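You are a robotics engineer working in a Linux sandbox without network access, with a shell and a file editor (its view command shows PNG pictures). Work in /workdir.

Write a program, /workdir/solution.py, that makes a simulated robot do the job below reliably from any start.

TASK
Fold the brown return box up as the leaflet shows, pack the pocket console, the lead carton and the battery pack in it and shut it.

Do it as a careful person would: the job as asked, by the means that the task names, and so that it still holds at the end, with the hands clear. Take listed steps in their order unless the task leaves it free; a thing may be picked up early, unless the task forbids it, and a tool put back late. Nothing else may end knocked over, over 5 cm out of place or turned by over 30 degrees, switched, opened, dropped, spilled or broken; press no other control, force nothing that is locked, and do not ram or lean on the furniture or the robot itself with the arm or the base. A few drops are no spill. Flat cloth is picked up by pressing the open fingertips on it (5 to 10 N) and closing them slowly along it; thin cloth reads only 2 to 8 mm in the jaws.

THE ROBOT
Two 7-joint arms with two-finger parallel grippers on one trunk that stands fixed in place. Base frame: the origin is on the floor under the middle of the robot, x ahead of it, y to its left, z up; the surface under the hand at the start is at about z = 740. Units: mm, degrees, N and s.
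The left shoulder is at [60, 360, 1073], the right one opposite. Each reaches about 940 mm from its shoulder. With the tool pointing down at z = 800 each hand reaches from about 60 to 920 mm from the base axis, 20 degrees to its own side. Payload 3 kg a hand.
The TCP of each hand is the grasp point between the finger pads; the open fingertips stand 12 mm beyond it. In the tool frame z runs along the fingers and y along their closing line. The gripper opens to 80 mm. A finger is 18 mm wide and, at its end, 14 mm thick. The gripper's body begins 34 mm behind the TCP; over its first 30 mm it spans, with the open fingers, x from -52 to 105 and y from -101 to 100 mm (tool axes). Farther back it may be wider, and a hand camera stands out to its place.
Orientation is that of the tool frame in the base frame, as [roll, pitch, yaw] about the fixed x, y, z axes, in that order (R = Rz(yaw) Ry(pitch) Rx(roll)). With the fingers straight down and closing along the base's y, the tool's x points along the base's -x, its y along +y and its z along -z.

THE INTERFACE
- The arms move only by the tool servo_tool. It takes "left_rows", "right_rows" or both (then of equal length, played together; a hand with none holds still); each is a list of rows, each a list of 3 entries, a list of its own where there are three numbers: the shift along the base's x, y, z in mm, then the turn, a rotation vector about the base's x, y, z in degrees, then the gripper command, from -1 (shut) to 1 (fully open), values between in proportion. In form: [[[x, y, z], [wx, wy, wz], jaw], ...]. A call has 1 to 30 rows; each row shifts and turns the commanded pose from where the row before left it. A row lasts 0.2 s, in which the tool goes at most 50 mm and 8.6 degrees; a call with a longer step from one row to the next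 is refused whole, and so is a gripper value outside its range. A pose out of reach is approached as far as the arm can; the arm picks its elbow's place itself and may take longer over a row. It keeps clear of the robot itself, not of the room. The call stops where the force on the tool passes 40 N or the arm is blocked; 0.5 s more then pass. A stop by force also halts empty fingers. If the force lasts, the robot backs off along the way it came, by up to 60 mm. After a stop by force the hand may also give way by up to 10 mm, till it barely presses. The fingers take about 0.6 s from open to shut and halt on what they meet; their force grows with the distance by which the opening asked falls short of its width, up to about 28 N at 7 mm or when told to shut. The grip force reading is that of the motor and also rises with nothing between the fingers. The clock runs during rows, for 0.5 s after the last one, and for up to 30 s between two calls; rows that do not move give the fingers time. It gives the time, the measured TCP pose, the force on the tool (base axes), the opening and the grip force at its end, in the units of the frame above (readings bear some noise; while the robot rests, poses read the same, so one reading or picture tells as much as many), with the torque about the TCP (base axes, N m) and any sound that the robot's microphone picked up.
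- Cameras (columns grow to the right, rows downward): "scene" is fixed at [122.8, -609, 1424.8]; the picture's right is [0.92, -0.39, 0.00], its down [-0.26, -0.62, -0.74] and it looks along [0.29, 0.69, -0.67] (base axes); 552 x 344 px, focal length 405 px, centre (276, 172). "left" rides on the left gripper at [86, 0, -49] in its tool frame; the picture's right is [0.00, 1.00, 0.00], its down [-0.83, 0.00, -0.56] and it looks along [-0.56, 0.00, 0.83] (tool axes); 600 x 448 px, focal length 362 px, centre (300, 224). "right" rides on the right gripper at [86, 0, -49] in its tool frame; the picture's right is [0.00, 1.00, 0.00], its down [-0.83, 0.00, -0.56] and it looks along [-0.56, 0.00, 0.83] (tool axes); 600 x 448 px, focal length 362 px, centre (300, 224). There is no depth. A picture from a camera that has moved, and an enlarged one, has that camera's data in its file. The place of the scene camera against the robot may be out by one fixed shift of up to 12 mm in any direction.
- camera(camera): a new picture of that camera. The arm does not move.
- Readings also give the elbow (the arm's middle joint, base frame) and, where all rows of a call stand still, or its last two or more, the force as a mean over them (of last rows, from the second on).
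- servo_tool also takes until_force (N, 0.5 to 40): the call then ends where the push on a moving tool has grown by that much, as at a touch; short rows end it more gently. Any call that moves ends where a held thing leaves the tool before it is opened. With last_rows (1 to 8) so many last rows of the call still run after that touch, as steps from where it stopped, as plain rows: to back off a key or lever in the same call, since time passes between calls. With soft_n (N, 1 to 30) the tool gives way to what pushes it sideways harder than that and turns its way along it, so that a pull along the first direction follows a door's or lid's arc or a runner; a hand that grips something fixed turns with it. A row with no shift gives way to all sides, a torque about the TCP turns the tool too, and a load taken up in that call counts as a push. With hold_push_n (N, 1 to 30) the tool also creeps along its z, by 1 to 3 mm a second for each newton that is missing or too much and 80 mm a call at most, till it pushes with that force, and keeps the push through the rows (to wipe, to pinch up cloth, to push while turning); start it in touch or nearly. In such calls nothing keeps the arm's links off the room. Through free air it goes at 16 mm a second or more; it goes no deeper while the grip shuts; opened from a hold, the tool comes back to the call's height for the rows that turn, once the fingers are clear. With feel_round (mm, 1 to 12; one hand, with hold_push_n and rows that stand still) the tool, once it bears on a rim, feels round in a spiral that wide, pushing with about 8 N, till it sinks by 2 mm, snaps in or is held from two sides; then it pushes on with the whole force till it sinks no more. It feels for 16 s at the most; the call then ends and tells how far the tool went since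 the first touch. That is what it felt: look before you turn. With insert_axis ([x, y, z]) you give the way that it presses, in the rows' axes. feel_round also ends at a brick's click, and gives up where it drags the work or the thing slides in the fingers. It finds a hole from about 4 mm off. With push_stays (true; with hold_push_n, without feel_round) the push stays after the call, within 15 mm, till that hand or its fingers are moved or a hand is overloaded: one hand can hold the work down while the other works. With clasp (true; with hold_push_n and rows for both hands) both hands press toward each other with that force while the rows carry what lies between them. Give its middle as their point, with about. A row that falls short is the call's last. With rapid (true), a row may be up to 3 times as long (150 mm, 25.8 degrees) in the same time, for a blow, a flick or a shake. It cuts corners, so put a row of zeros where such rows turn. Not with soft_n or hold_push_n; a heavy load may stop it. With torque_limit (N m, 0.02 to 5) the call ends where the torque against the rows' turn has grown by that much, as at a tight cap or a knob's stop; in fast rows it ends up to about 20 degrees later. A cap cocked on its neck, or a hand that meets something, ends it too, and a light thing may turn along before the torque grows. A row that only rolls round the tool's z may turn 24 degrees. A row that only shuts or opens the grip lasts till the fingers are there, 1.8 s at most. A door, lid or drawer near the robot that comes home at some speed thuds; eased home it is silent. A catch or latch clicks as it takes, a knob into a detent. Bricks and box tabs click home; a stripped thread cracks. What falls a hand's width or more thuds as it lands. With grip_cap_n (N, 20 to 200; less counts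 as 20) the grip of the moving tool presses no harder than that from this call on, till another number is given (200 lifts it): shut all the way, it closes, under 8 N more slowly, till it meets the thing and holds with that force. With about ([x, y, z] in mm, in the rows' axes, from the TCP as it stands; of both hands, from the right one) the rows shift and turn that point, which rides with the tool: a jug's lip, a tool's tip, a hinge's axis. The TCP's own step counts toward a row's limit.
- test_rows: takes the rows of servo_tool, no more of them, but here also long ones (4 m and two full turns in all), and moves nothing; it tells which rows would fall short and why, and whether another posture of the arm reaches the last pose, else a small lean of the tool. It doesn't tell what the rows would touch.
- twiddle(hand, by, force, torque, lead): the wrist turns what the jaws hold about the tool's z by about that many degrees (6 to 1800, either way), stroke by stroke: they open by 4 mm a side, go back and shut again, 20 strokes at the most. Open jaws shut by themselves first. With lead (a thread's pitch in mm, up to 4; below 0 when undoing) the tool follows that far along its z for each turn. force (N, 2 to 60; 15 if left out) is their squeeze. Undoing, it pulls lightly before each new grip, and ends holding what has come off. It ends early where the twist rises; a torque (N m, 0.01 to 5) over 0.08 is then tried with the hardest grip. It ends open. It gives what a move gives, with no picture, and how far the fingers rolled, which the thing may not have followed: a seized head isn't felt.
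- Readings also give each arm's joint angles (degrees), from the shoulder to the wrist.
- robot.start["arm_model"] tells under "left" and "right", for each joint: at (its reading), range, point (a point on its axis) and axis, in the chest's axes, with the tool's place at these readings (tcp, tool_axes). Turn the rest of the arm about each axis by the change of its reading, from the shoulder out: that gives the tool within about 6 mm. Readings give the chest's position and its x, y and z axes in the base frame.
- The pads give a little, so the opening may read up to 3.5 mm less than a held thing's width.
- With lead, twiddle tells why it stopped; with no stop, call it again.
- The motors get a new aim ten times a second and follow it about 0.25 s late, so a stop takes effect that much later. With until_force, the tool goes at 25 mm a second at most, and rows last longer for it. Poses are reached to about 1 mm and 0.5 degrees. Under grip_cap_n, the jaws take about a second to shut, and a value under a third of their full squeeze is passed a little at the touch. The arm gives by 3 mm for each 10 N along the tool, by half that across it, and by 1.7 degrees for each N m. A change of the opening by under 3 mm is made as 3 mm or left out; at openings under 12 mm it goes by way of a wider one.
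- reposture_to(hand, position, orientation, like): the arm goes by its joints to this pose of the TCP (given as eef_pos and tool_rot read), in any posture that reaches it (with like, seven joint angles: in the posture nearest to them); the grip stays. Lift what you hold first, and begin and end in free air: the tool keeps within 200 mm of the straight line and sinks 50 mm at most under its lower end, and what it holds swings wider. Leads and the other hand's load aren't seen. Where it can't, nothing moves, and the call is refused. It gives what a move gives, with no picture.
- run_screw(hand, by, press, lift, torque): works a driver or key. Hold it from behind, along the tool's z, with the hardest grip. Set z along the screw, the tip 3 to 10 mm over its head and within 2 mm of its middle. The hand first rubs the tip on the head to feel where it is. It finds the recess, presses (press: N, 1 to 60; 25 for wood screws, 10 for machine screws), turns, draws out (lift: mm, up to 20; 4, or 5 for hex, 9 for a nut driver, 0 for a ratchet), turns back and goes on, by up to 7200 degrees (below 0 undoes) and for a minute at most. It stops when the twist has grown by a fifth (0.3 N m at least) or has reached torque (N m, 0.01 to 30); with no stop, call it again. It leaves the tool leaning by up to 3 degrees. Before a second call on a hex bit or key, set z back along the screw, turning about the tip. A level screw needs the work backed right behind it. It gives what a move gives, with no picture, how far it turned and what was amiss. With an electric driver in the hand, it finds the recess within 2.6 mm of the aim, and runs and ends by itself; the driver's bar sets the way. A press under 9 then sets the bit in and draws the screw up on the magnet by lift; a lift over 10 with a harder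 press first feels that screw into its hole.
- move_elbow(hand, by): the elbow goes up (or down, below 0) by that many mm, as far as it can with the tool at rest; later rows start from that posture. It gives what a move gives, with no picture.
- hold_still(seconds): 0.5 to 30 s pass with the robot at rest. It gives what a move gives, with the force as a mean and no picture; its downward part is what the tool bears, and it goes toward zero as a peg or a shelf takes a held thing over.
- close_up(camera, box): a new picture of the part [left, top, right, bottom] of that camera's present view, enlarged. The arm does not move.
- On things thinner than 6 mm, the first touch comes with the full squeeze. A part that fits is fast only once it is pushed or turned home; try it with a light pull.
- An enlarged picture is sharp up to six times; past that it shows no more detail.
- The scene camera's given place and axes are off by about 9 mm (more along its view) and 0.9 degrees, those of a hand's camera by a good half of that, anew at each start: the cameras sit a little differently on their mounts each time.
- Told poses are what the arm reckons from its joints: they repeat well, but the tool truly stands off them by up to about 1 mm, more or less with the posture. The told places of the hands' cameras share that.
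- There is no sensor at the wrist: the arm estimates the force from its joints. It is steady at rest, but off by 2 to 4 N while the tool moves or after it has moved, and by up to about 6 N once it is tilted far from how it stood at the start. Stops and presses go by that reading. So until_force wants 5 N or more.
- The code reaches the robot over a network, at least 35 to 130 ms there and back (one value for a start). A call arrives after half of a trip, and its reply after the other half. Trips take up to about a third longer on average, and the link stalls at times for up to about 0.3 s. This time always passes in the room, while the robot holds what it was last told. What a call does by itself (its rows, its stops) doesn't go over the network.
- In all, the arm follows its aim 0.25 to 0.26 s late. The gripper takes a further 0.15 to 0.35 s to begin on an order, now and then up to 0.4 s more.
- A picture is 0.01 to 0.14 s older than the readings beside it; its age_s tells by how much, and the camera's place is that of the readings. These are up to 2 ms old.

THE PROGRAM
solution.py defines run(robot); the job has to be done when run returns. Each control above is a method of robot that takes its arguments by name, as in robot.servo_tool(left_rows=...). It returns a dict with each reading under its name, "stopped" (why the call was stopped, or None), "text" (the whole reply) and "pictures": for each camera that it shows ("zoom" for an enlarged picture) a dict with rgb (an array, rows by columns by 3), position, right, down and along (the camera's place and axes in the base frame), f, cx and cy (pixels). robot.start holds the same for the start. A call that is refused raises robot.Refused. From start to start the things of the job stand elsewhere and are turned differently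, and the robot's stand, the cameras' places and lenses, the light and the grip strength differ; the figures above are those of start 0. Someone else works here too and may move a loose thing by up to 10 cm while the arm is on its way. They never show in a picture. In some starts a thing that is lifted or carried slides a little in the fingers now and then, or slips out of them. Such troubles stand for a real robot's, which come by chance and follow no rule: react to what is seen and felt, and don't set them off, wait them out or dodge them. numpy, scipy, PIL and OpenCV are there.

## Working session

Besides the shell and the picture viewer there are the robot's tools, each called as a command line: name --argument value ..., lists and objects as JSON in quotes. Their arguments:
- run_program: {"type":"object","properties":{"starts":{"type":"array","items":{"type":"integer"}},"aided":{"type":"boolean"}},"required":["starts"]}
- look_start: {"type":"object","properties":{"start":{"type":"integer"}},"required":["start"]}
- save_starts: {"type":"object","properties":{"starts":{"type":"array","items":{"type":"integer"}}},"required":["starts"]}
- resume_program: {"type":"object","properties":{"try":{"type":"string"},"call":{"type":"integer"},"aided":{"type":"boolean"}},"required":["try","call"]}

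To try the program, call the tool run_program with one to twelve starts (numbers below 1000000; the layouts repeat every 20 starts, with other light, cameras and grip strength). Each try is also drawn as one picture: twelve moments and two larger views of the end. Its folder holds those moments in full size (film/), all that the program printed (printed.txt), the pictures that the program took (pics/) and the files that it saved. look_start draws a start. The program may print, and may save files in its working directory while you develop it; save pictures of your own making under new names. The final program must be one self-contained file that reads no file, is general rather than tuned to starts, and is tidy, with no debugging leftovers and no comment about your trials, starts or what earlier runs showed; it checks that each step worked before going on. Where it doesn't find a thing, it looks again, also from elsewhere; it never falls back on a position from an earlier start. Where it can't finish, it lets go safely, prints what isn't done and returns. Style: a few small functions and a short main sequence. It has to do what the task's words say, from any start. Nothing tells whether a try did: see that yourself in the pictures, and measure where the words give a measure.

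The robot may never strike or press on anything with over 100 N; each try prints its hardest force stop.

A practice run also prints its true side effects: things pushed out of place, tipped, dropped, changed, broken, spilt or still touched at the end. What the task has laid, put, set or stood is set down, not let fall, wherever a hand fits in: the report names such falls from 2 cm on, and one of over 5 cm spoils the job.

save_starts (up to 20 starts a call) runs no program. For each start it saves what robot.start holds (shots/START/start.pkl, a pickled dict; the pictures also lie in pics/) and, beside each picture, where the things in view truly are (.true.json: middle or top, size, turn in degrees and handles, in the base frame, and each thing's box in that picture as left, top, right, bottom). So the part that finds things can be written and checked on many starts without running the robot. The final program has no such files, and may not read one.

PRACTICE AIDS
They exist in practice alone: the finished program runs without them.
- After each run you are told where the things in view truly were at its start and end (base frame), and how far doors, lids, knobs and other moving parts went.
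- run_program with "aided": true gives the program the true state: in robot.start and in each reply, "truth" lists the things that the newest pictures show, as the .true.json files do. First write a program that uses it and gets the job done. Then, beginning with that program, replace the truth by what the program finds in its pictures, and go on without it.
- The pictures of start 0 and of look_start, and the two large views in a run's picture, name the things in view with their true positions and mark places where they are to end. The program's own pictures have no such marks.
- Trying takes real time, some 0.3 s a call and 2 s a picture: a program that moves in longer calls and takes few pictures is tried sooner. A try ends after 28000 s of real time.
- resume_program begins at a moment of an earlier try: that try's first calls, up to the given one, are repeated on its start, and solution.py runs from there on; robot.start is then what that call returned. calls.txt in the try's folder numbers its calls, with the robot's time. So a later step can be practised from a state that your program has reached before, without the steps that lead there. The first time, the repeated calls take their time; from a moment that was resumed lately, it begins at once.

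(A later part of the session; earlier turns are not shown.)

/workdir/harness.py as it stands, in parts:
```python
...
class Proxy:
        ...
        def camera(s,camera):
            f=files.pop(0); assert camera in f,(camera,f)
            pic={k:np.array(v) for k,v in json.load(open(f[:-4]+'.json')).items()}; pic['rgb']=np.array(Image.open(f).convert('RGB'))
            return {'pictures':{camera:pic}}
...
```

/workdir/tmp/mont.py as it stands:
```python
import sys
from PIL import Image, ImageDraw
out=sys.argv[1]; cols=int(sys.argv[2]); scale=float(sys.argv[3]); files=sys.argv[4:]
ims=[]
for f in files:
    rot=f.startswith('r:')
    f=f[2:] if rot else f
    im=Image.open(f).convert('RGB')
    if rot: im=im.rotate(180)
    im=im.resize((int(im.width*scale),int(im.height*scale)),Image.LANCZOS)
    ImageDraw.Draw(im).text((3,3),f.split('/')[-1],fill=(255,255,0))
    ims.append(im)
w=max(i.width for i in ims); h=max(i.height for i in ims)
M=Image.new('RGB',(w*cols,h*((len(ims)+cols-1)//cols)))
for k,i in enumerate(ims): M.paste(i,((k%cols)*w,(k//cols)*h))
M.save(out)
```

```bash
cd /workdir && sed -n 1000,1294p prog.py
```

```text
def raise_lid(job):
    """Swings lid and back wall upright by the flap, and lets them sink back to leave the box open."""
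    arms = job.arms
    for attempt in range(3):
        with recovering(job):
            back, lid = job.box["back"], job.box["lid"]
            astride = round_flap(back, lid, 90 - back - lid - job.box["flap"], 28)._replace(R=tool(180, 0, 20 - back))
            arms.travel(height=150, right=put((-55, -51, 130), tool(100, 45), 80))
            pin(job, "right", -55, -51, tool(62, 45), gap=80, top=54)
            arms.travel(height=astride.p[2] + 90, left=shifted(astride, (0, 12, 30)))
            arms.go("left", astride, round_flap(back, lid, 22 - back, 28), mm=10)
            if arms.grip("left", 0) < 1:
                raise Trouble("the flap is not in the jaws")
            swing = [round_flap(angle, min(angle / 4, 8), max(22 - .55 * angle, -12)) for angle in np.linspace(back + 5, 85, 12)]
            arms.go("left", *swing[:-2], mm=10, deg=4)
            with suppress(Trouble):
                arms.go("left", *swing[-2:], mm=10, deg=4)
            arms.wait(5)
            arms.go("left", *(round_flap(angle, 4, max(22 - .6 * angle, -12)) for angle in (70, 60, 50)), mm=15, deg=5)
            arms.grip("left", 40)
            arms.go("left", shifted(arms.aimed("left"), (0, 0, 60)))
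            job.box.update(back=30, lid=18, flap=40)
        job.look("back", "lid", "flap", v=170)
        if job.box["back"] > 15 and job.box["back"] + job.box["lid"] > 30:
            return
    raise Trouble("the lid does not stay up")


# ---------------------------------------------------------------- packing

# A thing is known by its tints, the glossy battery by its label alone. A slot is u, v and the hand's heading
# in the box. The carton is held lightly and off its middle, so that the fingers miss the ears.
Item = namedtuple("Item", "name size tints label slot off_middle squeeze")
ITEMS = [Item("pocket console", (112, 54, 18), ("purple", "grey"), None, (-39, 4, 270), 0, 200),
         Item("lead carton", (85, 42, 20), ("orange", "grey"), None, (39, 32, 180), 18, 20),
         Item("battery pack", (58, 44, 17), ("teal",), (47, 33, .2), (38, -27, 270), 0, 200)]


def holding(item, floor, heading, gap=0):
    """The pose in which the fingers are round an item whose middle lies over that point of a floor."""
    return put(floor, tool(heading), gap, (-item.off_middle, 0, 18.5))


def item_solids(item, state, part=None):
    """The item, or a part of it that lies in the middle of its top."""
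    length, width, height = part or item.size
    top = state.get("floor", 0) + item.size[2]
    return [to_base(place_of(state), block((-length / 2, length / 2), (-width / 2, width / 2), (top - height, top)))]


def locate(job, item, shot):
    """The item's place, and the height of what it lies on, if the shot shows it."""
    def solids_of(state):
        return item_solids(item, state, item.label)

    thing = ndimage.binary_fill_holes(shot.shows(*item.tints)).astype("f4")
    around = shot.shows("mat", "board", "card", "grey") * (1 - thing)
    foreign = shot.shows(*{"purple", "orange", "teal", "yellow", "red"} - {*item.tints})
    gain = shot.from_above(3 * shot.shows(item.tints[0]) + 1.5 * thing - 1 - 2 * foreign, item.size[2] + 4)
    state, score = best_match(gain, solids_of, range(0, 180, 6))
    spot = to_base(place_of(state), (0, 0, 0))
    on_card = (abs(to_frame(job.arms.place, spot)[:2]) < 90).all()
    state["floor"] = 3 if on_card else 8 * (job.room_at("board", [spot]).item() < 0)
    looks, ranges = [(cv2.blur(thing, (3, 3)), thing, around)], dict(x=10, y=10, yaw=8)
    state, support = fit([shot], looks, solids_of, settle([shot], looks, solids_of, [state], ranges), ranges)
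    return state if score > .8 and support > 8 else None


def find(job, item):
    """Looks for the item on the order board, then around the box, then all over the table."""
    board = GRID.reshape(-1, 2)[job.room["board"].argmin()]
    beside = [job.arms.place[:2] + (0, y) for y in (-100, 150)]
    for spot in (board, *beside, (480, -320), (700, -250), (700, 50)):
        hand = "left" if spot[1] > 150 else "right"
        with recovering(job):
            shot, = job.shoot_from(**{hand: view(to_frame(job.arms.place, (*spot, TABLE)), tilt=20)})
            state = locate(job, item, shot)
            if state:
                return state
    raise Trouble(f"the {item.name} is not found")


def pick(job, item, state):
    """Takes the item across its width, after a last look from just above it. Gives the pose of the grasp."""
    arms, width = job.arms, item.size[1]
    for approach in range(4):
        middle = to_frame(arms.place, to_base(place_of(state), (0, 0, state["floor"])))
        heading = 135 + (state["yaw"] - arms.place[2] - 135) % 180
        grasp = holding(item, middle, heading, width + (8 if state["floor"] == 3 else 18))
        if approach and np.linalg.norm(grasp.p[:2] - arms.at("right").p[:2]) < 10:
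            break
        arms.travel(height=130, right=raised(grasp, 85))
        state = locate(job, item, job.shoot("right")) or find(job, item)
    arms.go("right", raised(grasp, 48), mm=15)
    if not arms.go("right", grasp, mm=5, until_force=9):
        raise Trouble(f"the fingers met something beside the {item.name}")
    if abs(arms.grip("right", 0, grip_cap_n=item.squeeze) - width + 1) > 4:
        raise Trouble(f"the {item.name} is not in the jaws")
    return grasp


def set_down(arms, item, pose):
    """Carries the item over a pose and lowers it. Lets go only if it has come down onto that floor."""
    arms.travel(height=105, carrying=True, right=raised(shifted(pose, gap=0), 105))
    if arms.opening("right") < item.size[1] - 8:
        raise Trouble(f"the {item.name} has slipped out")
    arms.go("right", shifted(pose, (0, 0, -2), 0), mm=5, carrying=True, until_force=8)
    if arms.at("right").p[2] > pose.p[2] + 12:
        return False
    arms.grip("right", item.size[1] + 5, grip_cap_n=200)
    arms.go("right", raised(arms.aimed("right"), 84), mm=12)
    return True


def is_packed(job, item, shot):
    state = locate(job, item, shot)
    corners = state and to_frame(job.arms.place, item_solids(item, state)[0][0])
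    return bool(state) and (abs(corners[:, :2] - (0, 7)) < (89, 69)).all()


def pack(job):
    homes = {}
    for attempt in range(9):
        shot = job.look(v=30)[0]
        missing = [item for item in ITEMS if not is_packed(job, item, shot)]
        make_room(job, LID_NEEDS, slide_tray, slack=25)
        if not missing:
            return
        item = missing[0]
        state = find(job, item)
        with recovering(job):
            grasp = pick(job, item, state)
            home = homes.setdefault(item, job.arms.world(grasp))
            poses = holding(item, (*item.slot[:2], 3), item.slot[2]), job.arms.local(home)
            if not any(set_down(job.arms, item, pose) for pose in poses):
                raise Trouble(f"there is no room for the {item.name}")
    raise Trouble("not all three things lie in the box")


# ---------------------------------------------------------------- shutting

def on_lid(back, lid, distance, roll, gap=0):
    """The left hand with the back of a fingertip on the outer face of the lid."""
    return put((-10, *along_lid(back, lid, distance) + 1.5 * unit(back + lid - 90)), tool(180, 0, roll), gap, (0, -14 - gap / 2, 12))


def from_behind(v, z, roll):
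    """The open left hand, pointing at the box, with the tip of its lower finger at (v, z)."""
    return put((-10, v, z), tool(180, 0, roll), 80, (0, 40, 12))


def over_hinge(ajar):
    """The left hand's open fingers on the back wall and on the lid, which they keep so far ajar."""
    cos, sin = unit(ajar)
    return from_behind(78, 42, ajar + np.degrees(np.arcsin((1.5 - 1.5 * sin + 10.5 * cos) / 80)))


def in_front(v, z, lean=55, edge=9):
    """The right hand, pointing at the box, with the upper (9) or lower (-9) edge of its fingertips at (v, z)."""
    return put((10, v, z), tool(90, lean), 60, (edge, 0, 12))


def on_flap(lid, flap, distance):
    angle = 90 + lid + flap
    return in_front(*along_lid(90, lid) + distance * unit(angle) + 1.5 * unit(angle - 90))


def on_flap_edge(lid, flap, off=0):
    """The flat of the right fingertips against the flap's free edge, or so far off it."""
    return in_front(*along_lid(90, lid) + 44 * unit(90 + lid + flap) + off * unit(145), edge=-2)


def swing_lid_over(job):
    """Pushes the lid upright from behind, then the back wall, till the left hand holds the lid ajar over the box."""
    arms, back, lid = job.arms, job.box["back"], job.box["lid"]
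    pin(job, "right", 10, -73, tool(90, 70), gap=60, top=54)
    held = arms.force("right")[2]
    stages = [(back - 4, lid, 62)] * int(back + lid < 95)
    stages += [stage for stage in ((40, 22, 58), (50, 27, 56)) if sum(stage[:2]) > back + lid] + [(58, 32, 54)]
    first, *rest = [raised(on_lid(back, lid, 126, roll), 90) for back, lid, roll in stages]
    for R in (tool(180, 0, 30), first.R):
        arms.travel(height=230, left=Pose(first.p + (0, 50, 140), R, 0))
    arms.travel(height=0, left=shifted(first, (0, 50, 35)))
    arms.go("left", first, mm=25)
    arms.go("left", *rest, mm=8, deg=3)
    arms.go("left", *(on_lid(58, 32, *stage) for stage in ((122, 58, 20), (116, 63, 40), (108, 68, 60), (98, 74, 80))), mm=5, deg=2)
    arms.go("left", from_behind(100, 52.5, 74), from_behind(87, 51, 72), from_behind(80, 45, 66), mm=4, deg=2)
    arms.go("left", *map(over_hinge, (55, 45, 35, 27)), mm=5, deg=3)
    if arms.force("right")[2] < held - 12:
        raise Trouble("the box has slid from under the right hand")


def tuck_flap(arms, flap):
    """Bends the flap under with the right hand and lowers the lid, so that the flap goes in behind the front wall."""
    arms.go("right", in_front(-73, 61, 70, -9), mm=4)
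    arms.go("right", in_front(-130, 63, 70, -9), on_flap_edge(62, flap, 45), on_flap_edge(62, flap, 15), mm=30, deg=6)
    arms.go("right", *(on_flap_edge(*stage) for stage in np.linspace((62, flap), (64, 80), 5)), on_flap(63, 95, 32), on_flap(63, 108, 30), mm=5)
    for lid, flap, distance in ((68, 108, 26), (73, 106, 22), (77, 103, 15)):
        arms.move(mm=4, deg=1, left=[over_hinge(90 - lid)], right=[on_flap(lid, flap, distance)])
    arms.go("right", shifted(arms.aimed("right"), (0, -15, 3)), in_front(-110, 90), mm=5)


def press_lid(arms):
    arms.go("left", *map(over_hinge, (8, 4, 1, -2)), mm=3, deg=1)
    arms.go("left", over_hinge(10), mm=4, deg=2)
    arms.go("left", *(shifted(arms.aimed("left"), by) for by in ((0, 10, 5), (0, 15, 110))), mm=10)


def lid_slope(job, shots):
    """How far the lid stands ajar: the slope at which its print looks alike in both shots."""
    def likeness(ajar):
        u, way = np.meshgrid(np.arange(-80, 80, 2.), np.arange(20, 135, 2.))
        v, z = np.moveaxis(along_lid(job.box["back"], 0, 0) + (0, 1.5) + way[..., None] * unit(180 - ajar), -1, 0)
        faces = [sample(shot.light, shot.pixels(to_base(job.arms.place, np.dstack([u, v, z])))) for shot in shots]
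        return np.corrcoef([(face - cv2.blur(face, (15, 15))).ravel() for face in faces])[0, 1]

    best, ajar = max((likeness(ajar), ajar) for ajar in range(-6, 40))
    return ajar if best > .4 else 90


def shut(job):
    shapes = [{}] + [dict(back=back, lid=lid, flap=flap) for back, lid, flap in ((89, 91, 88), (52, 52, 30))]
    ajar = 90
    for attempt in range(4):
        with recovering(job):
            if ajar > 13:
                swing_lid_over(job)
                tuck_flap(job.arms, job.box["flap"])
            else:
                job.arms.travel(height=170, left=shifted(over_hinge(16), (0, 10, 5)))
            press_lid(job.arms)
        shots = job.look("back", "lid", v=20, shapes=shapes)
        ajar = lid_slope(job, shots) if job.box["back"] > 80 else 90
        if ajar < 3:
            return
    raise Trouble("the lid does not stay shut")


# ---------------------------------------------------------------- the job

@contextmanager
def recovering(job):
    """Lets go if the attempt inside fails, so that the caller can look and try again."""
    try:
        yield
    except Trouble as trouble:
        print("Looking again:", trouble)
        let_go(job)


def let_go(job):
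    """Sets down what is carried, eases the jaws open and takes the hands up and apart, the higher one first."""
    arms = job.arms
    for hand in sorted(HANDS, key=lambda hand: -arms.at(hand).p[2]):
        with suppress(Trouble):
            if arms.aim[hand].gap == 0 and arms.opening(hand) > 35:
                arms.go(hand, shifted(arms.aimed(hand), (0, 0, 15 - arms.aimed(hand).p[2])), mm=5, until_force=8)
        with suppress(Trouble):
            if arms.opening(hand) > 1:
                arms.grip(hand, np.clip(arms.opening(hand) + 10, 40, 80))
        arms.rise(hand, np.clip(arms.at(hand).p[2] + 50, 160, 260))
        if arms.at(hand).p[2] > 140:
            arms.untwist(hand)
            with suppress(Trouble):
                outward = np.clip(380 - SIDE[hand] * arms.aim[hand].p[1], -15, 100)
                arms.go(hand, shifted(arms.aimed(hand), (0, SIDE[hand] * outward, 20)))


STEPS = [
    ("find the box", Job.survey),
    ("make room for the tray", lambda job: make_room(job, TRAY_NEEDS, slide_blank)),
    ("fold the sides up", fold_sides),
    ("fold the ears in", fold_ears),
    ("fold the front wall", fold_front_wall),
    ("make room for the lid", lambda job: make_room(job, LID_NEEDS, slide_tray)),
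    ("fold the back wall and the flap", fold_back_wall_and_flap),
    ("fold the wings", fold_wings),
    ("raise the lid", raise_lid),
    ("pack the console, the carton and the battery", pack),
    ("shut the lid", shut),
]


def run(robot):
    job = Job(robot)
    for number, (_, step) in enumerate(STEPS):
        try:
            step(job)
        except (Trouble, robot.Refused) as trouble:
            let_go(job)
            print(f"Stopped: {trouble}. Not done:", ", ".join(name for name, _ in STEPS[number:]))
            return
    print("The box is folded, packed and shut.")
```

```bash
cd /workdir && head -5 runs/136_start80/calls.txt | cut -c1-300; cat l; cat lb; cat tmp/wrapper.py; cat tmp/picsat.py; ls runs/136_start80/pics | head -100; ls runs/136_start80/film
```

```text
1 1.3 s servo_tool
2 3.2 s servo_tool
3 3.3 s camera
4 3.4 s camera
5 5.0 s servo_tool
#!/bin/bash
d=$(ls -d /workdir/runs/* | tail -1); echo $d; cut -c1-${1:-220} $d/log.txt | head -${2:-60}
#!/bin/bash
# only the unusual lines of the newest N runs
for d in $(ls -d /workdir/runs/* | tail -${1:-1}); do echo "#### $(basename $d) $(grep '^==' $d/log.txt | awk '{printf "%s ",$NF}')"; grep -E "PRINT|FAILED|MOVED|NUDGED|JOLT|SHORT|blocked|err|gave up|set_down|locate|CLOSE" $d/log.txt | cut -c1-${2:-130} | head -${3:-14}; tail -2 $d/log.txt | head -1 | cut -c1-120; grep -A12 Traceback $d/printed.txt | tail -6; done
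import sys; sys.path.insert(0,'/workdir')
from harness import *
def run(robot):
    TROUBLES[1]=9
    play(robot)
import sys,glob
d='/workdir/runs/'+sys.argv[1]; a,b=map(int,sys.argv[2:4])
cams=[int(l.split()[0]) for l in open(d+'/calls.txt') if l.split()[0].isdigit() and l.split()[-1]=='camera']
files=[f for f in sorted(glob.glob(d+'/pics/*.png')) if '/000_' not in f]
print(*[f for c,f in zip(cams,files) if a<=c<=b])
000_left.json
000_left.png
000_right.json
000_right.png
000_scene.json
000_scene.png
003_left.json
003_left.png
004_right.json
004_right.png
008_left.json
008_left.png
009_right.json
009_right.png
013_left.json
013_left.png
015_left.json
015_left.png
018_left.json
018_left.png
021_left.json
021_left.png
023_right.json
023_right.png
035_left.json
035_left.png
036_right.json
036_right.png
059_left.json
059_left.png
060_right.json
060_right.png
088_left.json
088_left.png
089_right.json
089_right.png
111_left.json
111_left.png
112_right.json
112_right.png
133_left.json
133_left.png
134_right.json
134_right.png
138_left.json
138_left.png
139_right.json
139_right.png
162_left.json
162_left.png
163_right.json
163_right.png
166_left.json
166_left.png
167_right.json
167_right.png
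188_left.json
188_left.png
189_right.json
189_right.png
206_left.json
206_left.png
207_right.json
207_right.png
258_left.json
258_left.png
259_right.json
259_right.png
269_left.json
269_left.png
270_right.json
270_right.png
294_left.json
294_left.png
295_right.json
295_right.png
322_left.json
322_left.png
323_right.json
323_right.png
350_left.json
350_left.png
351_right.json
351_right.png
373_left.json
373_left.png
374_right.json
374_right.png
392_left.json
392_left.png
393_right.json
393_right.png
419_left.json
419_left.png
420_right.json
420_right.png
425_left.json
425_left.png
426_right.json
426_right.png
00_0s.png
01_41s.png
02_82s.png
03_108s.png
04_163s.png
05_230s.png
06_326s.png
07_456s.png
08_631s.png
09_739s.png
10_865s.png
11_987s.png
```

```bash
cd /workdir && grep -n -E "reposture|move_elbow|camera" runs/136_start80/calls.txt | cut -c1-200
```

```text
3:3 3.3 s camera
4:4 3.4 s camera
7:7 6.8 s camera
8:8 6.8 s camera
11:11 13.6 s camera
13:13 18.5 s camera
15:15 20.7 s camera
18:18 25.7 s camera
19:19 25.8 s camera
28:28 47.6 s camera
29:29 47.7 s camera
47:47 83.4 s camera
48:48 83.5 s camera
70:70 122.6 s camera
71:71 122.7 s camera
90:90 161.4 s camera
91:91 161.5 s camera
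108:108 203.3 s camera
109:109 203.4 s camera
112:112 206.1 s camera
113:113 206.2 s camera
131:131 258.9 s reposture_to
132:132 259.0 s camera
133:133 259.1 s camera
136:136 262.0 s camera
137:137 262.1 s camera
155:155 313.0 s camera
156:156 313.1 s camera
171:171 345.9 s camera
172:172 346.1 s camera
219:219 438.2 s camera
220:220 438.3 s camera
229:229 459.5 s camera
230:230 459.6 s camera
250:250 515.6 s move_elbow
252:252 516.4 s camera
253:253 516.5 s camera
277:277 561.9 s reposture_to
278:278 561.9 s camera
279:279 562.0 s camera
303:303 614.4 s reposture_to
304:304 614.5 s camera
305:305 614.6 s camera
324:324 666.5 s reposture_to
325:325 666.6 s camera
326:326 666.7 s camera
331:331 682.3 s move_elbow
343:343 710.5 s camera
344:344 710.6 s camera
368:368 765.2 s reposture_to
369:369 765.3 s camera
370:370 765.4 s camera
374:374 773.6 s reposture_to
375:375 773.7 s camera
376:376 773.8 s camera
378:378 781.0 s move_elbow
379:379 781.0 s camera
381:381 784.0 s camera
395:395 804.6 s reposture_to
396:396 804.6 s camera
397:397 804.7 s camera
399:399 811.8 s move_elbow
401:401 812.6 s camera
403:403 815.7 s camera
414:414 840.8 s camera
415:415 840.9 s camera
418:418 847.7 s camera
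420:420 850.5 s camera
432:432 875.8 s camera
433:433 875.9 s camera
436:436 882.6 s camera
438:438 885.6 s camera
444:444 898.7 s move_elbow
451:451 915.9 s reposture_to
452:452 915.9 s camera
453:453 916.0 s camera
457:457 928.5 s move_elbow
482:482 987.1 s camera
483:483 987.1 s camera
```

```bash
cd /workdir && cat harness.py; sed -n 70,112p runs/136_start80/calls.txt | tr '\n' ';'; echo; sed -n 326,345p runs/136_start80/calls.txt | tr '\n' ';'
```

```text
"""Development wrapper: logs estimates against the truth, checks clearances, saves the job for resuming."""
import json,re,sys,pickle,time,itertools,traceback,os
import numpy as np, prog
from prog import *
np.set_printoptions(precision=1,suppress=True,linewidth=200)
def log(*a):
    with open('log.txt','a') as f: print(*a,file=f)
NAMES={'left side':'near side','right side':'far side','left front ear':'near front ear','right front ear':'far front ear','left back ear':'near back ear','right back ear':'far back ear','front wall':'front','wall top':'top','inner wall':'inner','back wall':'back','lid':'lid','left lid wing':'near wing','right lid wing':'far wing','lid flap':'flap'}
ABBR={v:(''.join(w[0] for w in v.split()) if ' ' in v else v) for v in NAMES.values()}
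BOXES=[((-10,10),None,(-34,12)),((-21,21),(-102,102),(-100,-34)),((-52,-21),(-18,18),(-85,-47)),((70,108),(-18,18),(-100,-52)),((-45,45),(-45,45),(-260,-100))]
def boxes(gap): return [np.array([x,y or (-gap/2-20,gap/2+20),z],float) for x,y,z in BOXES]
def cloud(gap): return np.concatenate([np.array(list(itertools.product(*[np.linspace(a,b,int((b-a)/15)+2) for a,b in B]))) for B in boxes(gap)])
CL=cloud(40); LOW=np.concatenate([list(itertools.product(*B)) for B in boxes(0)[1:]])
def apart(a,b):
    q=(CL@a.R.T+a.p-b.p)@b.R
    return min(np.linalg.norm(np.maximum(np.maximum(B[:,0]-q,q-B[:,1]),0),axis=1).min() for B in boxes(b.gap))
class Proxy:
    def __init__(s,robot,first=0): s._r=robot; s.n=first; s.T={}; s.ref={}; s.seen=set(); s.start=robot.start; s.Refused=robot.Refused; s.t=0; s.note(robot.start); s.job=None; s.trace=False; s.peak=0
    def note(s,r):
        if isinstance(r,dict):
            for t in r.get('truth',[]):
                old=s.T.get(t['name'])
                if old and 'centre' in t and not t['name'].startswith('brown') and 'centre' in old:
                    d=np.subtract(t['centre'],old['centre'])
                    if np.abs(d).max()>3.5 and 'plug' not in t['name'] and not(t['name'] in [i.name for i in ITEMS] and 'pack' in where() and 'pick' not in where() and 'find' not in where()): log(f' #{s.n} MOVED',t['name'][-8:],I(d))
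                if t['name'] in('box leaflet','order board','yellow cloth') and 'centre' in t:
                    ref=s.ref.setdefault(t['name'],t['centre']); d=np.subtract(t['centre'],ref)
                    if np.abs(d).max()>1.9: log(f' #{s.n} NUDGED',t['name'][-7:],I(d),where()); s.ref[t['name']]=t['centre']
                s.T[t['name']]=t; s.seen.add(t['name'])
            s.t=r.get('time_s',s.t)
    def __getattr__(s,name):
        f=getattr(s._r,name)
        def call(**kw):
            s.n+=1; r=f(**kw); s.note(r)
            if name=='move_elbow': r['text']=r['text'].replace('out of reach','')
            if name!='camera' and 'left_force' in r:
                with open('joints.txt','a') as jf: print(json.dumps([s.n,name,where(),r['left_joint angles'],r['right_joint angles'],r['left_elbow'],r['right_elbow']]),file=jf)
                s.peak=max(s.peak,*(np.linalg.norm(r[h+'_force']) for h in HANDS))
                if r.get('stopped') or 'out of reach' in r['text'] or r.get('heard'):
                    txt=' '.join(l for l in r['text'].split('\n') if 'out of reach' in l or not l.startswith(('left','right','chest','time_s','stops so far')))
                    for x,y in ((r'stopped in row \d+ \((.)\w+ hand\): ',r'\1:'),(r'the force on the tool passed its limit at (\d+) N \(.*?\)',r'JOLT\1'),(r'; the commanded pose.*',''),('the held thing left the tool','left-tool'),('the force on the tool changed by as much as was asked','touch'),(r' hand out of reach, approached as far as the arm can: rows? [-\d, ]*',' SHORT ')): txt=re.sub(x,y,txt)
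                    if 'touch' not in txt and 'click, click' not in txt and not('left-tool' in txt and 'seat_tabs' in where()) and not('left-tool' in txt and 'roll_strip' in where()): log(f' #{s.n}',txt[:130],where())
                    if 'out of reach' in r['text'] or 'leant' in r['text']: log(' J',I(r['left_joint angles']),I(r['right_joint angles']),'E',I(r['left_elbow']),I(r['right_elbow']),'P',I(r['left_eef_pos']),I(r['right_eef_pos']))
            return r
        return call
def where(): return '<'+'/'.join(f'{f.name}:{f.lineno}' for f in traceback.extract_stack() if f.filename.endswith('prog.py') and f.name not in('move','go','press','grip','trim','run','<lambda>','travel','shoot_from','recovering','stand_up') and not f.name.startswith('fold_') or f.name in('fold_ear','fold_back_wall_and_flap'))+'>'
LAST={}; LASTP=np.zeros(3); CLOSE=[-1]
def angles(P,est=None,changed=False):
    out=[]
    for k,v in NAMES.items():
        t=P.T.get('brown return box '+k); seen='brown return box '+k in P.seen
        e=est.get(v,0) if est else 0
        if seen:
            same=abs(LAST.get(k,0)-t['now'])<2
            if same and (changed or (est and (abs(e-t['now'])<7 or ' ear' in v or v in('top','inner')))): continue
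            LAST[k]=t['now']
        if seen and (changed or abs(t['now'])>1.5 or abs(e)>1.5) and not(' ear' in v and est and (t['now']<5 or 78<t['now']<92)): out.append(f"{ABBR[v]}={t['now']:.0f}"+(f"({e:.0f})" if est and abs(e-t['now'])>3.5 else ''))
    return ' '.join(out)
def I(x): return '('+','.join(f'{v:.0f}' for v in x)+')'
def peek(job,tag,cam='scene'):
    P=job.robot; P.seen=set(); P.camera(camera=cam); a=job.arms; b=P.T.get('brown return box')
    log(f'#{P.n} {tag}',*[f'{h[0]}:{I(a.at(h).p)} F{I(a.force(h))} o{a.opening(h):.0f}' for h in HANDS if a.at(h).p[2]<228],angles(P,None,True),b and I(to_frame(a.place,b['centre'])[:2]))
_rows=Arms.rows
def rows(self,hand,poses):
    self.pending=getattr(self,'pending',{}); self.pending[hand]=[self.aim[hand]]+list(poses); return _rows(self,hand,poses)
Arms.rows=rows
_note=Arms.note
def note(self,reply):
    pend=getattr(self,'pending',{}); self.pending={}
    if pend:
        n=len(next(iter(pend.values()))); L,R=[pend.get(h,[self.aim[h]]*n) for h in HANDS]
        d=min((apart(l,r) for l,r in list(zip(L,R))[::-2] if np.linalg.norm(l.p-r.p)<330),default=99)
        z=min((LOW@p.R.T+p.p)[:,2].min()-TABLE for ps in pend.values() for p in ps)
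        if d<CLOSE[0] or z<5: log(f'  #{self.robot.n} CLOSE hands {d:.0f} table {z:.0f}',where())
    _note(self,reply)
Arms.note=note
_look=Job.look
def report(job,tag):
    P=job.robot; b=P.T.get('brown return box')
    e=(place_of(job.box)-[*b['centre'][:2],b['yaw']]) if b else [0]; e=f' err{e}' if np.abs(e).max()>3.2 else ''
    pl=place_of(job.box); moved=np.abs(pl-LASTP).max()>8; LASTP[:]=pl
    log(f'#{P.n}'+(f' {I(pl)}' if moved else '')+e+(f' F{P.peak:.0f}' if P.peak>31 else ''),angles(P,job.box) if b else {ABBR[k]:round(v) for k,v in job.box.items() if k in ABBR}); P.peak=0
    if JLOG[0]: log('   J',I(job.arms.now['left_joint angles']),I(job.arms.now['right_joint angles']))
JLOG=[0]
def look(job,*a,**k):
    job.robot.seen=set()
    try: return _look(job,*a,**k)
    finally: report(job,' look')
Job.look=look
TROUBLES=[0,4]
def _print(*a):
    log('PRINT',' '.join(map(str,a))[:90]); TROUBLES[0]+=1
    if TROUBLES[0]>=TROUBLES[1]: raise SystemExit
prog.print=_print
def watch(*names,cam='scene'):
    """peek after these functions of the program"""
    for name in names:
        def wrap(f,name=name):
            def g(*a,**k):
                r=f(*a,**k); peek(JOB[0],name+(f' -> {r}' if r is not None else ''),cam); return r
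            return g
        setattr(prog,name,wrap(getattr(prog,name)))
JOB=[None]
def play(robot,first=0,last=99,resume=None,before=None):
    P=Proxy(robot); job=None
    if resume:
        saved=pickle.load(open(f'/workdir/runs/{resume}/job{first}.pkl','rb')); P.n=saved.pop('n'); aim=saved.pop('aim'); P.start={**saved.pop('start'),**P.start}
        job=Job(P); job.__dict__.update(saved); job.arms.wait(.5); job.arms.aim=aim; job.arms.place=place_of(job.box)
    else: job=Job(P)
    JOB[0]=job
    if before: before(job)
    for k,(name,step) in list(enumerate(STEPS))[first:last]:
        pickle.dump({**{a:b for a,b in job.__dict__.items() if a not in('robot','arms')},'n':P.n,'aim':job.arms.aim,'start':{a:b for a,b in P.start.items() if a not in('pictures','truth')}},open(f'job{k}.pkl','wb'))
        log(f'== {k} {name} from call {P.n}')
        try: step(job)
        except (Trouble,robot.Refused) as e: log('FAILED',e); return job
        except SystemExit: peek(job,'gave up'); return job
        if k==0: report(job,'survey')
    k=min(last,len(STEPS)); pickle.dump({**{a:b for a,b in job.__dict__.items() if a not in('robot','arms')},'n':P.n,'aim':job.arms.aim,'start':{a:b for a,b in P.start.items() if a not in('pictures','truth')}},open(f'job{k}.pkl','wb'))
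    log(f'== {k} end at call {P.n}'); return job

def trace(*names,cam='scene'):
    """peek after every arm call made directly by these functions"""
    for m in ('go','move','grip','wait','travel'):
        def wrap(f,m=m):
            def g(self,*a,**k):
                r=f(self,*a,**k); fr=sys._getframe(1)
                if fr.f_code.co_name in names: peek(JOB[0],f'{fr.f_code.co_name}:{fr.f_lineno}',cam)
                return r
            return g
        setattr(Arms,m,wrap(getattr(Arms,m)))

def fine(job,tag,*keys):
    P=job.robot; P.seen=set(); P.camera(camera='scene'); a=job.arms; inv={v:k for k,v in NAMES.items()}
    log(tag,'r',a.at('right').p,I(a.force('right')),a.opening('right'),a.now['right_finger_force'],[P.T['brown return box '+inv[k]]['now'] if 'brown return box '+inv[k] in P.seen else None for k in keys])

_trim=Arms.trim
def trim(self,carrying=False,**goals):
    if TRIM[0]: log(f'  #{self.robot.n} trim',*[f'{h[0]}{self.at(h).p-g.p} {np.linalg.norm(turn_between(g.R,self.at(h).R)):.1f}' for h,g in goals.items()])
    _trim(self,carrying,**goals)
Arms.trim=trim; TRIM=[0]

_locate=prog.locate
def locate(job,item,shot):
    st=_locate(job,item,shot); t=job.robot.T.get(item.name)
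    if LOCATE[0] or not st and shot.picture['position'][2]<TABLE+200:
        log(f'  #{job.robot.n} locate {item.name[:7]}',st and (I(to_frame(job.arms.place,to_base(place_of(st),(0,0,0)))[:2]),round(st['yaw']-job.arms.place[2]),st['floor']),
            st and t and np.array([st['x']-t['centre'][0],st['y']-t['centre'][1],wrap(st['yaw']-t['yaw'],180)]))
    return st
prog.locate=locate; LOCATE=[0]

def snap(job,k):
    P=job.robot
    pickle.dump({**{a:b for a,b in job.__dict__.items() if a not in('robot','arms')},'n':P.n,'aim':job.arms.aim,'start':{a:b for a,b in P.start.items() if a not in('pictures','truth')}},open(f'job{k}.pkl','wb'))
    log('snap',k,'at',P.n)

def rebuild(run):
    """The survey's results, from the saved pictures of an unaided try; saved as a pickle beside them."""
    import glob, types
    from PIL import Image
    files=[f for f in sorted(glob.glob(f'/workdir/runs/{run}/pics/*.png')) if '/000_' not in f]
    start=pickle.load(open('/workdir/runs/113_start34/job0.pkl','rb'))['start']
    class Fake:
        Refused=Exception
        def camera(s,camera):
            f=files.pop(0); assert camera in f,(camera,f)
            pic={k:np.array(v) for k,v in json.load(open(f[:-4]+'.json')).items()}; pic['rgb']=np.array(Image.open(f).convert('RGB'))
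            return {'pictures':{camera:pic}}
    fake=Fake(); fake.start=start; job=Job(fake); job.arms.travel=job.arms.untwist=lambda *a,**k:None
    job.survey()
    pickle.dump({**{a:b for a,b in job.__dict__.items() if a not in('robot','arms')},'start':start},open(f'/workdir/runs/{run}/base.pkl','wb'))
    return job
FOLDED={'near side':89.5,'far side':89.5,'front':89.5,'top':88,'inner':92,**{f'{a} {b} ear':85 for a in('near','far') for b in('front','back')}}
def take_up(robot,run,n,box,first,last=99,before=None):
    """Resumes an unaided try: box is the state (place from the truth)."""
    saved=pickle.load(open(f'/workdir/runs/{run}/base.pkl','rb')); P=Proxy(robot,n); P.start={**saved.pop('start'),**P.start}
    r=P.hold_still(seconds=.5); P.start={**P.start,**r}; P.camera(camera='scene'); P.camera(camera='left'); P.camera(camera='right')
    job=Job(P); job.__dict__.update(saved); b=P.T['brown return box']
    job.box={'x':b['centre'][0],'y':b['centre'][1],'yaw':b['yaw'],**box}; job.arms.place=place_of(job.box)
    for k,v in NAMES.items():
        if 'brown return box '+k in P.T and v in box: job.box[v]=P.T['brown return box '+k]['now']
    JOB[0]=job; log('box',{k:round(v) for k,v in job.box.items()})
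    if before: before(job)
    for k,(name,step) in list(enumerate(STEPS))[first:last]:
        log(f'== {k} {name} from call {P.n}')
        try: step(job)
        except (Trouble,robot.Refused) as e: log('FAILED',e); return job
        except SystemExit: peek(job,'gave up'); return job
    log(f'== end at call {P.n}'); return job
70 122.6 s camera;71 122.7 s camera;72 124.3 s servo_tool;73 127.1 s servo_tool;74 130.4 s servo_tool;75 131.8 s servo_tool;76 132.5 s servo_tool;77 133.5 s servo_tool;78 134.4 s servo_tool;79 136.4 s servo_tool;80 137.3 s servo_tool;81 138.0 s servo_tool;82 138.8 s servo_tool;83 142.5 s servo_tool;84 145.1 s servo_tool;85 153.6 s hold_still;86 157.1 s servo_tool;87 159.5 s servo_tool;88 160.6 s servo_tool;89 161.4 s servo_tool;90 161.4 s camera;91 161.5 s camera;92 163.2 s servo_tool;93 167.9 s servo_tool;94 169.4 s servo_tool;95 170.4 s servo_tool;96 173.8 s servo_tool;97 174.5 s servo_tool;98 175.2 s servo_tool;99 176.8 s servo_tool;100 180.5 s servo_tool;101 183.1 s servo_tool;102 191.6 s hold_still;103 195.2 s servo_tool;104 196.1 s servo_tool;105 197.2 s servo_tool;106 201.7 s servo_tool;107 203.2 s servo_tool;108 203.3 s camera;109 203.4 s camera;110 204.9 s servo_tool;111 206.0 s servo_tool;112 206.1 s camera;
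326 666.7 s camera;327 672.7 s servo_tool;328 674.2 s servo_tool;329 676.8 s servo_tool;330 681.1 s servo_tool;331 682.3 s move_elbow;332 683.0 s servo_tool;333 684.5 s servo_tool;334 688.3 s servo_tool;335 690.4 s servo_tool;336 697.0 s hold_still;337 700.5 s servo_tool;338 701.5 s servo_tool;339 702.8 s servo_tool;340 707.8 s servo_tool;341 709.7 s servo_tool;342 710.5 s servo_tool;343 710.5 s camera;344 710.6 s camera;345 713.0 s servo_tool;
```

```bash
cd /workdir && cp solution.py tmp/final_136.py && cp tmp/wrapper.py solution.py
```

```text
(no output)
```

run_program --starts '[80]' --aided true

```text
start 80: the program ran to its end; ended at 932 s after 443 calls; force stops 1, the hardest at 40 N; side effects: none; picture: runs/137_start80/film.png
truly, at the start (base frame, mm): brown return box middle [416.0, 124.0, 741.0], turned -13.0 degrees; pocket console middle [365.0, -288.0, 757.0], turned -9.0 degrees; brown return box inside top [417.0, 126.0, 743.0], turned -13.0 degrees; lead carton middle [384.0, -200.0, 758.0], turned -16.0 degrees; battery pack middle [403.0, -117.0, 756.0], turned -6.0 degrees; brown return box right back ear middle [558.0, 196.0, 741.0], turned to 0.0 degrees (shut 90.0, open 0.0); box leaflet middle [769.0, 80.0, 873.0], turned -90.0 degrees; brown return box right lid wing middle [570.0, 297.0, 741.0], turned to 0.0 degrees (shut 90.0, open 0.0); brown return box right side middle [536.0, 97.0, 741.0], turned to 0.0 degrees (shut 90.0, open 0.0); brown return box back wall middle [439.0, 224.0, 741.0], turned to -0.0 degrees (shut 90.0, open 0.0); brown return box lid middle [460.0, 318.0, 741.0], turned to 0.0 degrees (shut 90.0, open 0.0); order board middle [382.0, -209.0, 744.0], turned -12.0 degrees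; brown return box lid flap middle [481.0, 409.0, 741.0], turned to 0.0 degrees (shut 90.0, open 0.0); brown return box right front ear middle [513.0, -3.0, 741.0], turned to -0.0 degrees (shut 90.0, open 0.0); brown return box inner wall middle [381.0, -32.0, 741.0], turned to -0.0 degrees (shut 90.0, open 0.0); brown return box left lid wing middle [352.0, 346.0, 741.0], turned to 0.0 degrees (shut 90.0, open 0.0)
truly, at the end (base frame, mm): brown return box middle [446.0, 147.0, 741.0], turned 6.0 degrees; brown return box inside top [446.0, 148.0, 743.0], turned 6.0 degrees; brown return box wall top middle [454.0, 74.0, 793.0], turned to 89.5 degrees (shut 90.0, open 0.0); brown return box lid middle [445.0, 154.0, 790.0], turned to 94.1 degrees (shut 90.0, open 0.0); brown return box front wall middle [455.0, 70.0, 767.0], turned to 89.4 degrees (shut 90.0, open 0.0); brown return box inner wall middle [454.0, 77.0, 767.0], turned to 89.7 degrees (shut 90.0, open 0.0); brown return box lid flap middle [453.0, 82.0, 767.0], turned to 85.6 degrees (shut 90.0, open 0.0); brown return box back wall middle [438.0, 224.0, 767.0], turned to 87.6 degrees (shut 90.0, open 0.0); brown return box left lid wing middle [355.0, 141.0, 771.0], turned to 91.6 degrees (shut 90.0, open 0.0); brown return box right lid wing middle [538.0, 161.0, 771.0], turned to 88.6 degrees (shut 90.0, open 0.0); brown return box left side middle [350.0, 136.0, 767.0], turned to 89.5 degrees (shut 90.0, open 0.0); order board middle [382.0, -209.0, 744.0], turned -12.0 degrees; brown return box right side middle [542.0, 157.0, 767.0], turned to 89.5 degrees (shut 90.0, open 0.0); box leaflet middle [773.0, 79.0, 873.0], turned -90.0 degrees
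truly, parts that move: brown return box right back ear turns from 90 (shut) to 0 (open) degrees: 0 at the start, -55.6 to 144.4 on the way, 89.5 at the end; brown return box right lid wing turns from 90 (shut) to 0 (open) degrees: 0 at the start, 0 to 158.8 on the way, 88.6 at the end; brown return box right side turns from 90 (shut) to 0 (open) degrees: 0 at the start, 0 to 154.3 on the way, 89.5 at the end; brown return box back wall turns from 90 (shut) to 0 (open) degrees: -0 at the start, -2.6 to 90.5 on the way, 87.6 at the end; brown return box lid turns from 90 (shut) to 0 (open) degrees: 0 at the start, -0.5 to 94.1 on the way, 94.1 at the end; brown return box lid flap turns from 90 (shut) to 0 (open) degrees: 0 at the start, -50.1 to 115 on the way, 85.6 at the end; brown return box right front ear turns from 90 (shut) to 0 (open) degrees: -0 at the start, -57.5 to 144.5 on the way, 89.6 at the end; brown return box inner wall turns from 90 (shut) to 0 (open) degrees: -0 at the start, -0 to 109.4 on the way, 89.7 at the end
```

```bash
cd /workdir && cp prog.py solution.py && ./l 260 90
```

```text
/workdir/runs/137_start80
== 0 find the box from call 0
#19 (416,123,-13) 
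== 1 make room for the tray from call 19
#28 (461,289,-13) 
== 2 fold the sides up from call 28
#49 ns=32
#70 ns=19 fs=34
#88 fs=91
#107 ns=87
== 3 fold the ears in from call 107
#111 
#132 
#136 
#154 
== 4 fold the front wall from call 154
#171 top=30(15)
 #184 l:JOLT40 <roll_strip:884>
#216 ns=90 front=89 top=93(88) inner=86(92)
== 5 make room for the lid from call 216
#226 (445,163,3) 
== 6 fold the back wall and the flap from call 226
#249 fs=89 top=87 inner=92 back=3 lid=6 flap=58
== 7 fold the wings from call 249
#268 
#294 fw=34
#315 back=5 fw=94
#332 (448,148,6) nw=92 fw=89
== 8 raise the lid from call 332
#353 top=89 inner=90 back=30 lid=17 flap=34
== 9 pack the console, the carton and the battery from call 353
#358 
#375 
#394 
#413 
== 10 shut the lid from call 413
#443 back=88 lid=94(109) flap=86
== 11 end at call 443
```

```bash
cd /workdir && sed -n 253,280p runs/136_start80/calls.txt | sed 's/servo_tool//' | tr '\n' ';'; echo; sed -n 344,456p runs/136_start80/calls.txt | sed 's/servo_tool//' | tr '\n' ';'; echo; sed -n 332,415p runs/137_start80/calls.txt | sed 's/servo_tool//' | tr '\n' ';'; python3 tmp/mont.py tmp/m.png 4 0.6 $(python3 tmp/picsat.py 136_start80 369 453)
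```

```text
253 516.5 s camera;254 517.9 s ;255 523.4 s ;256 524.8 s ;257 528.7 s ;258 529.4 s ;259 531.0 s ;260 531.9 s ;261 533.2 s ;262 537.0 s ;263 538.1 s ;264 539.1 s ;265 540.6 s ;266 544.8 s ;267 546.1 s ;268 547.9 s ;269 549.5 s ;270 550.7 s ;271 551.9 s ;272 553.6 s ;273 554.4 s ;274 558.3 s ;275 560.1 s ;276 560.8 s ;277 561.9 s reposture_to;278 561.9 s camera;279 562.0 s camera;280 563.4 s ;
344 710.6 s camera;345 713.0 s ;346 719.1 s ;347 719.9 s ;348 720.6 s ;349 723.5 s ;350 724.9 s ;351 725.6 s ;352 726.6 s ;353 729.1 s ;354 729.9 s ;355 732.2 s ;356 733.3 s ;357 739.5 s ;358 741.3 s ;359 746.9 s hold_still;360 749.6 s ;361 750.7 s ;362 752.4 s ;363 753.4 s ;364 759.9 s ;365 761.5 s ;366 763.2 s ;367 764.0 s ;368 765.2 s reposture_to;369 765.3 s camera;370 765.4 s camera;371 767.6 s ;372 769.4 s ;373 770.1 s ;374 773.6 s reposture_to;375 773.7 s camera;376 773.8 s camera;377 779.8 s ;378 781.0 s move_elbow;379 781.0 s camera;380 784.0 s ;381 784.0 s camera;382 785.6 s ;383 787.1 s ;384 788.9 s ;385 789.9 s ;386 790.7 s ;387 791.8 s ;388 792.8 s ;389 793.9 s ;390 796.3 s ;391 797.4 s ;392 801.2 s ;393 803.0 s ;394 803.7 s ;395 804.6 s reposture_to;396 804.6 s camera;397 804.7 s camera;398 810.7 s ;399 811.8 s move_elbow;400 812.6 s ;401 812.6 s camera;402 815.7 s ;403 815.7 s camera;404 817.4 s ;405 818.9 s ;406 820.8 s ;407 822.9 s ;408 828.5 s ;409 833.0 s ;410 834.1 s ;411 835.9 s ;412 838.4 s ;413 840.8 s ;414 840.8 s camera;415 840.9 s camera;416 846.9 s ;417 847.6 s ;418 847.7 s camera;419 850.4 s ;420 850.5 s camera;421 852.0 s ;422 853.6 s ;423 854.9 s ;424 857.2 s ;425 860.6 s ;426 864.7 s ;427 866.3 s ;428 868.0 s ;429 872.5 s ;430 875.0 s ;431 875.8 s ;432 875.8 s camera;433 875.9 s camera;434 881.9 s ;435 882.6 s ;436 882.6 s camera;437 885.6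 s ;438 885.6 s camera;439 887.2 s ;440 888.7 s ;441 890.4 s ;442 892.9 s ;443 897.6 s ;444 898.7 s move_elbow;445 902.9 s ;446 904.2 s ;447 906.0 s ;448 909.1 s ;449 912.0 s ;450 912.7 s ;451 915.9 s reposture_to;452 915.9 s camera;453 916.0 s camera;454 919.1 s ;455 925.8 s ;456 927.1 s ;
332 698.1 s camera;333 699.7 s ;334 705.9 s ;335 706.6 s ;336 709.6 s ;337 710.9 s ;338 711.7 s ;339 712.6 s ;340 715.1 s ;341 716.7 s ;342 717.9 s ;343 724.1 s ;344 725.9 s ;345 731.5 s hold_still;346 734.2 s ;347 735.5 s ;348 737.2 s ;349 744.5 s ;350 746.2 s ;351 748.0 s ;352 748.0 s camera;353 748.1 s camera;354 750.4 s ;355 752.1 s ;356 752.9 s ;357 752.9 s camera;358 753.0 s camera;359 759.4 s ;360 759.5 s camera;361 762.2 s ;362 762.2 s camera;363 763.8 s ;364 765.3 s ;365 767.1 s ;366 769.1 s ;367 774.5 s ;368 775.5 s move_elbow;369 779.9 s ;370 781.4 s ;371 783.1 s ;372 785.7 s ;373 788.0 s ;374 788.1 s camera;375 788.2 s camera;376 794.5 s ;377 794.5 s camera;378 797.4 s ;379 797.5 s camera;380 799.0 s ;381 800.6 s ;382 802.4 s ;383 804.6 s ;384 808.0 s ;385 809.2 s move_elbow;386 813.9 s ;387 815.4 s ;388 817.1 s ;389 821.5 s ;390 824.0 s ;391 824.8 s ;392 828.2 s reposture_to;393 828.2 s camera;394 828.3 s camera;395 834.6 s ;396 835.9 s move_elbow;397 836.6 s ;398 836.6 s camera;399 837.8 s ;400 840.5 s ;401 840.6 s camera;402 842.1 s ;403 843.7 s ;404 845.3 s ;405 847.1 s ;406 851.8 s ;407 856.2 s ;408 857.4 s ;409 859.1 s ;410 861.5 s ;411 863.6 s ;412 863.6 s camera;413 863.7 s camera;414 866.7 s ;415 873.3 s ;
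```

View /workdir/tmp/m.png

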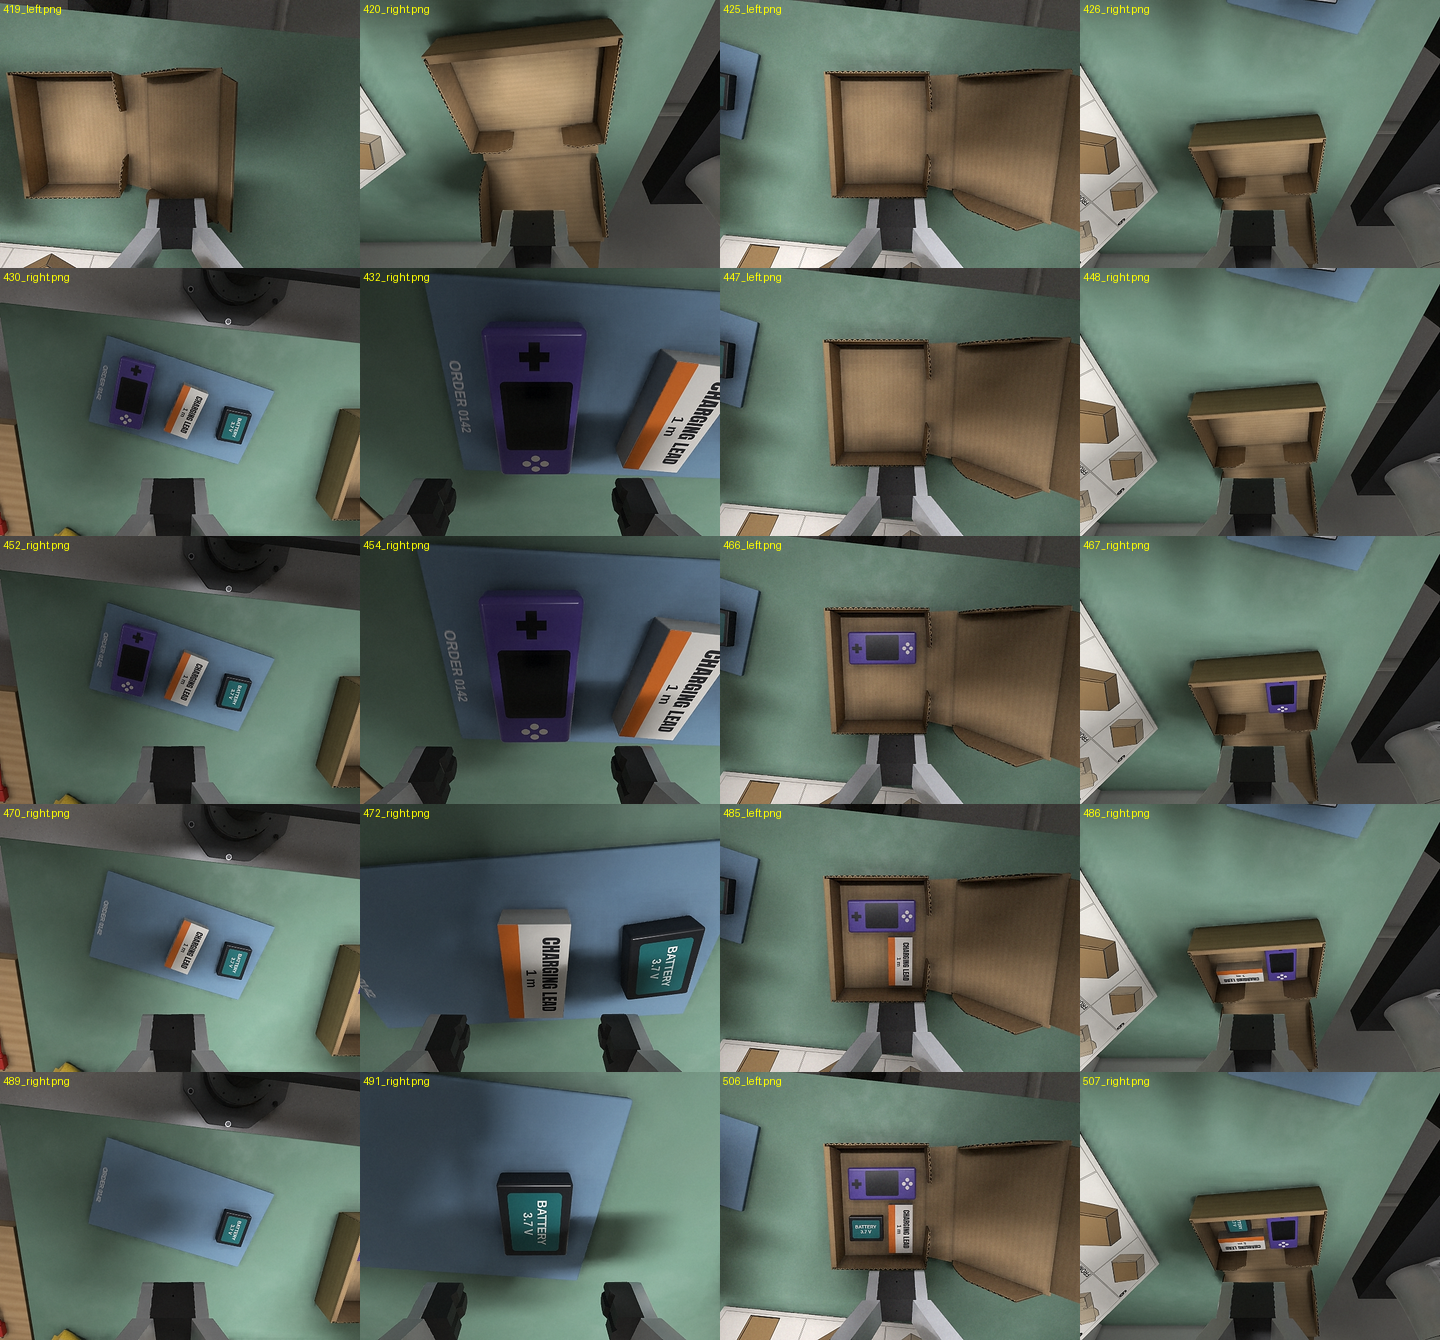

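```bash
cd /workdir && cat > tmp/peek.py <<'E'
def run(robot):
    print(robot.start.get("text"))
    for k in ("stopped","right_eef_pos","right_tool_rot","right_joint angles","right_elbow","right_force","right_opening","left_eef_pos","left_joint angles","left_elbow"):
        print(k, robot.start.get(k))
    robot.camera(camera="scene"); robot.camera(camera="right")
E
cp tmp/peek.py solution.py
```

```text
(no output)
```

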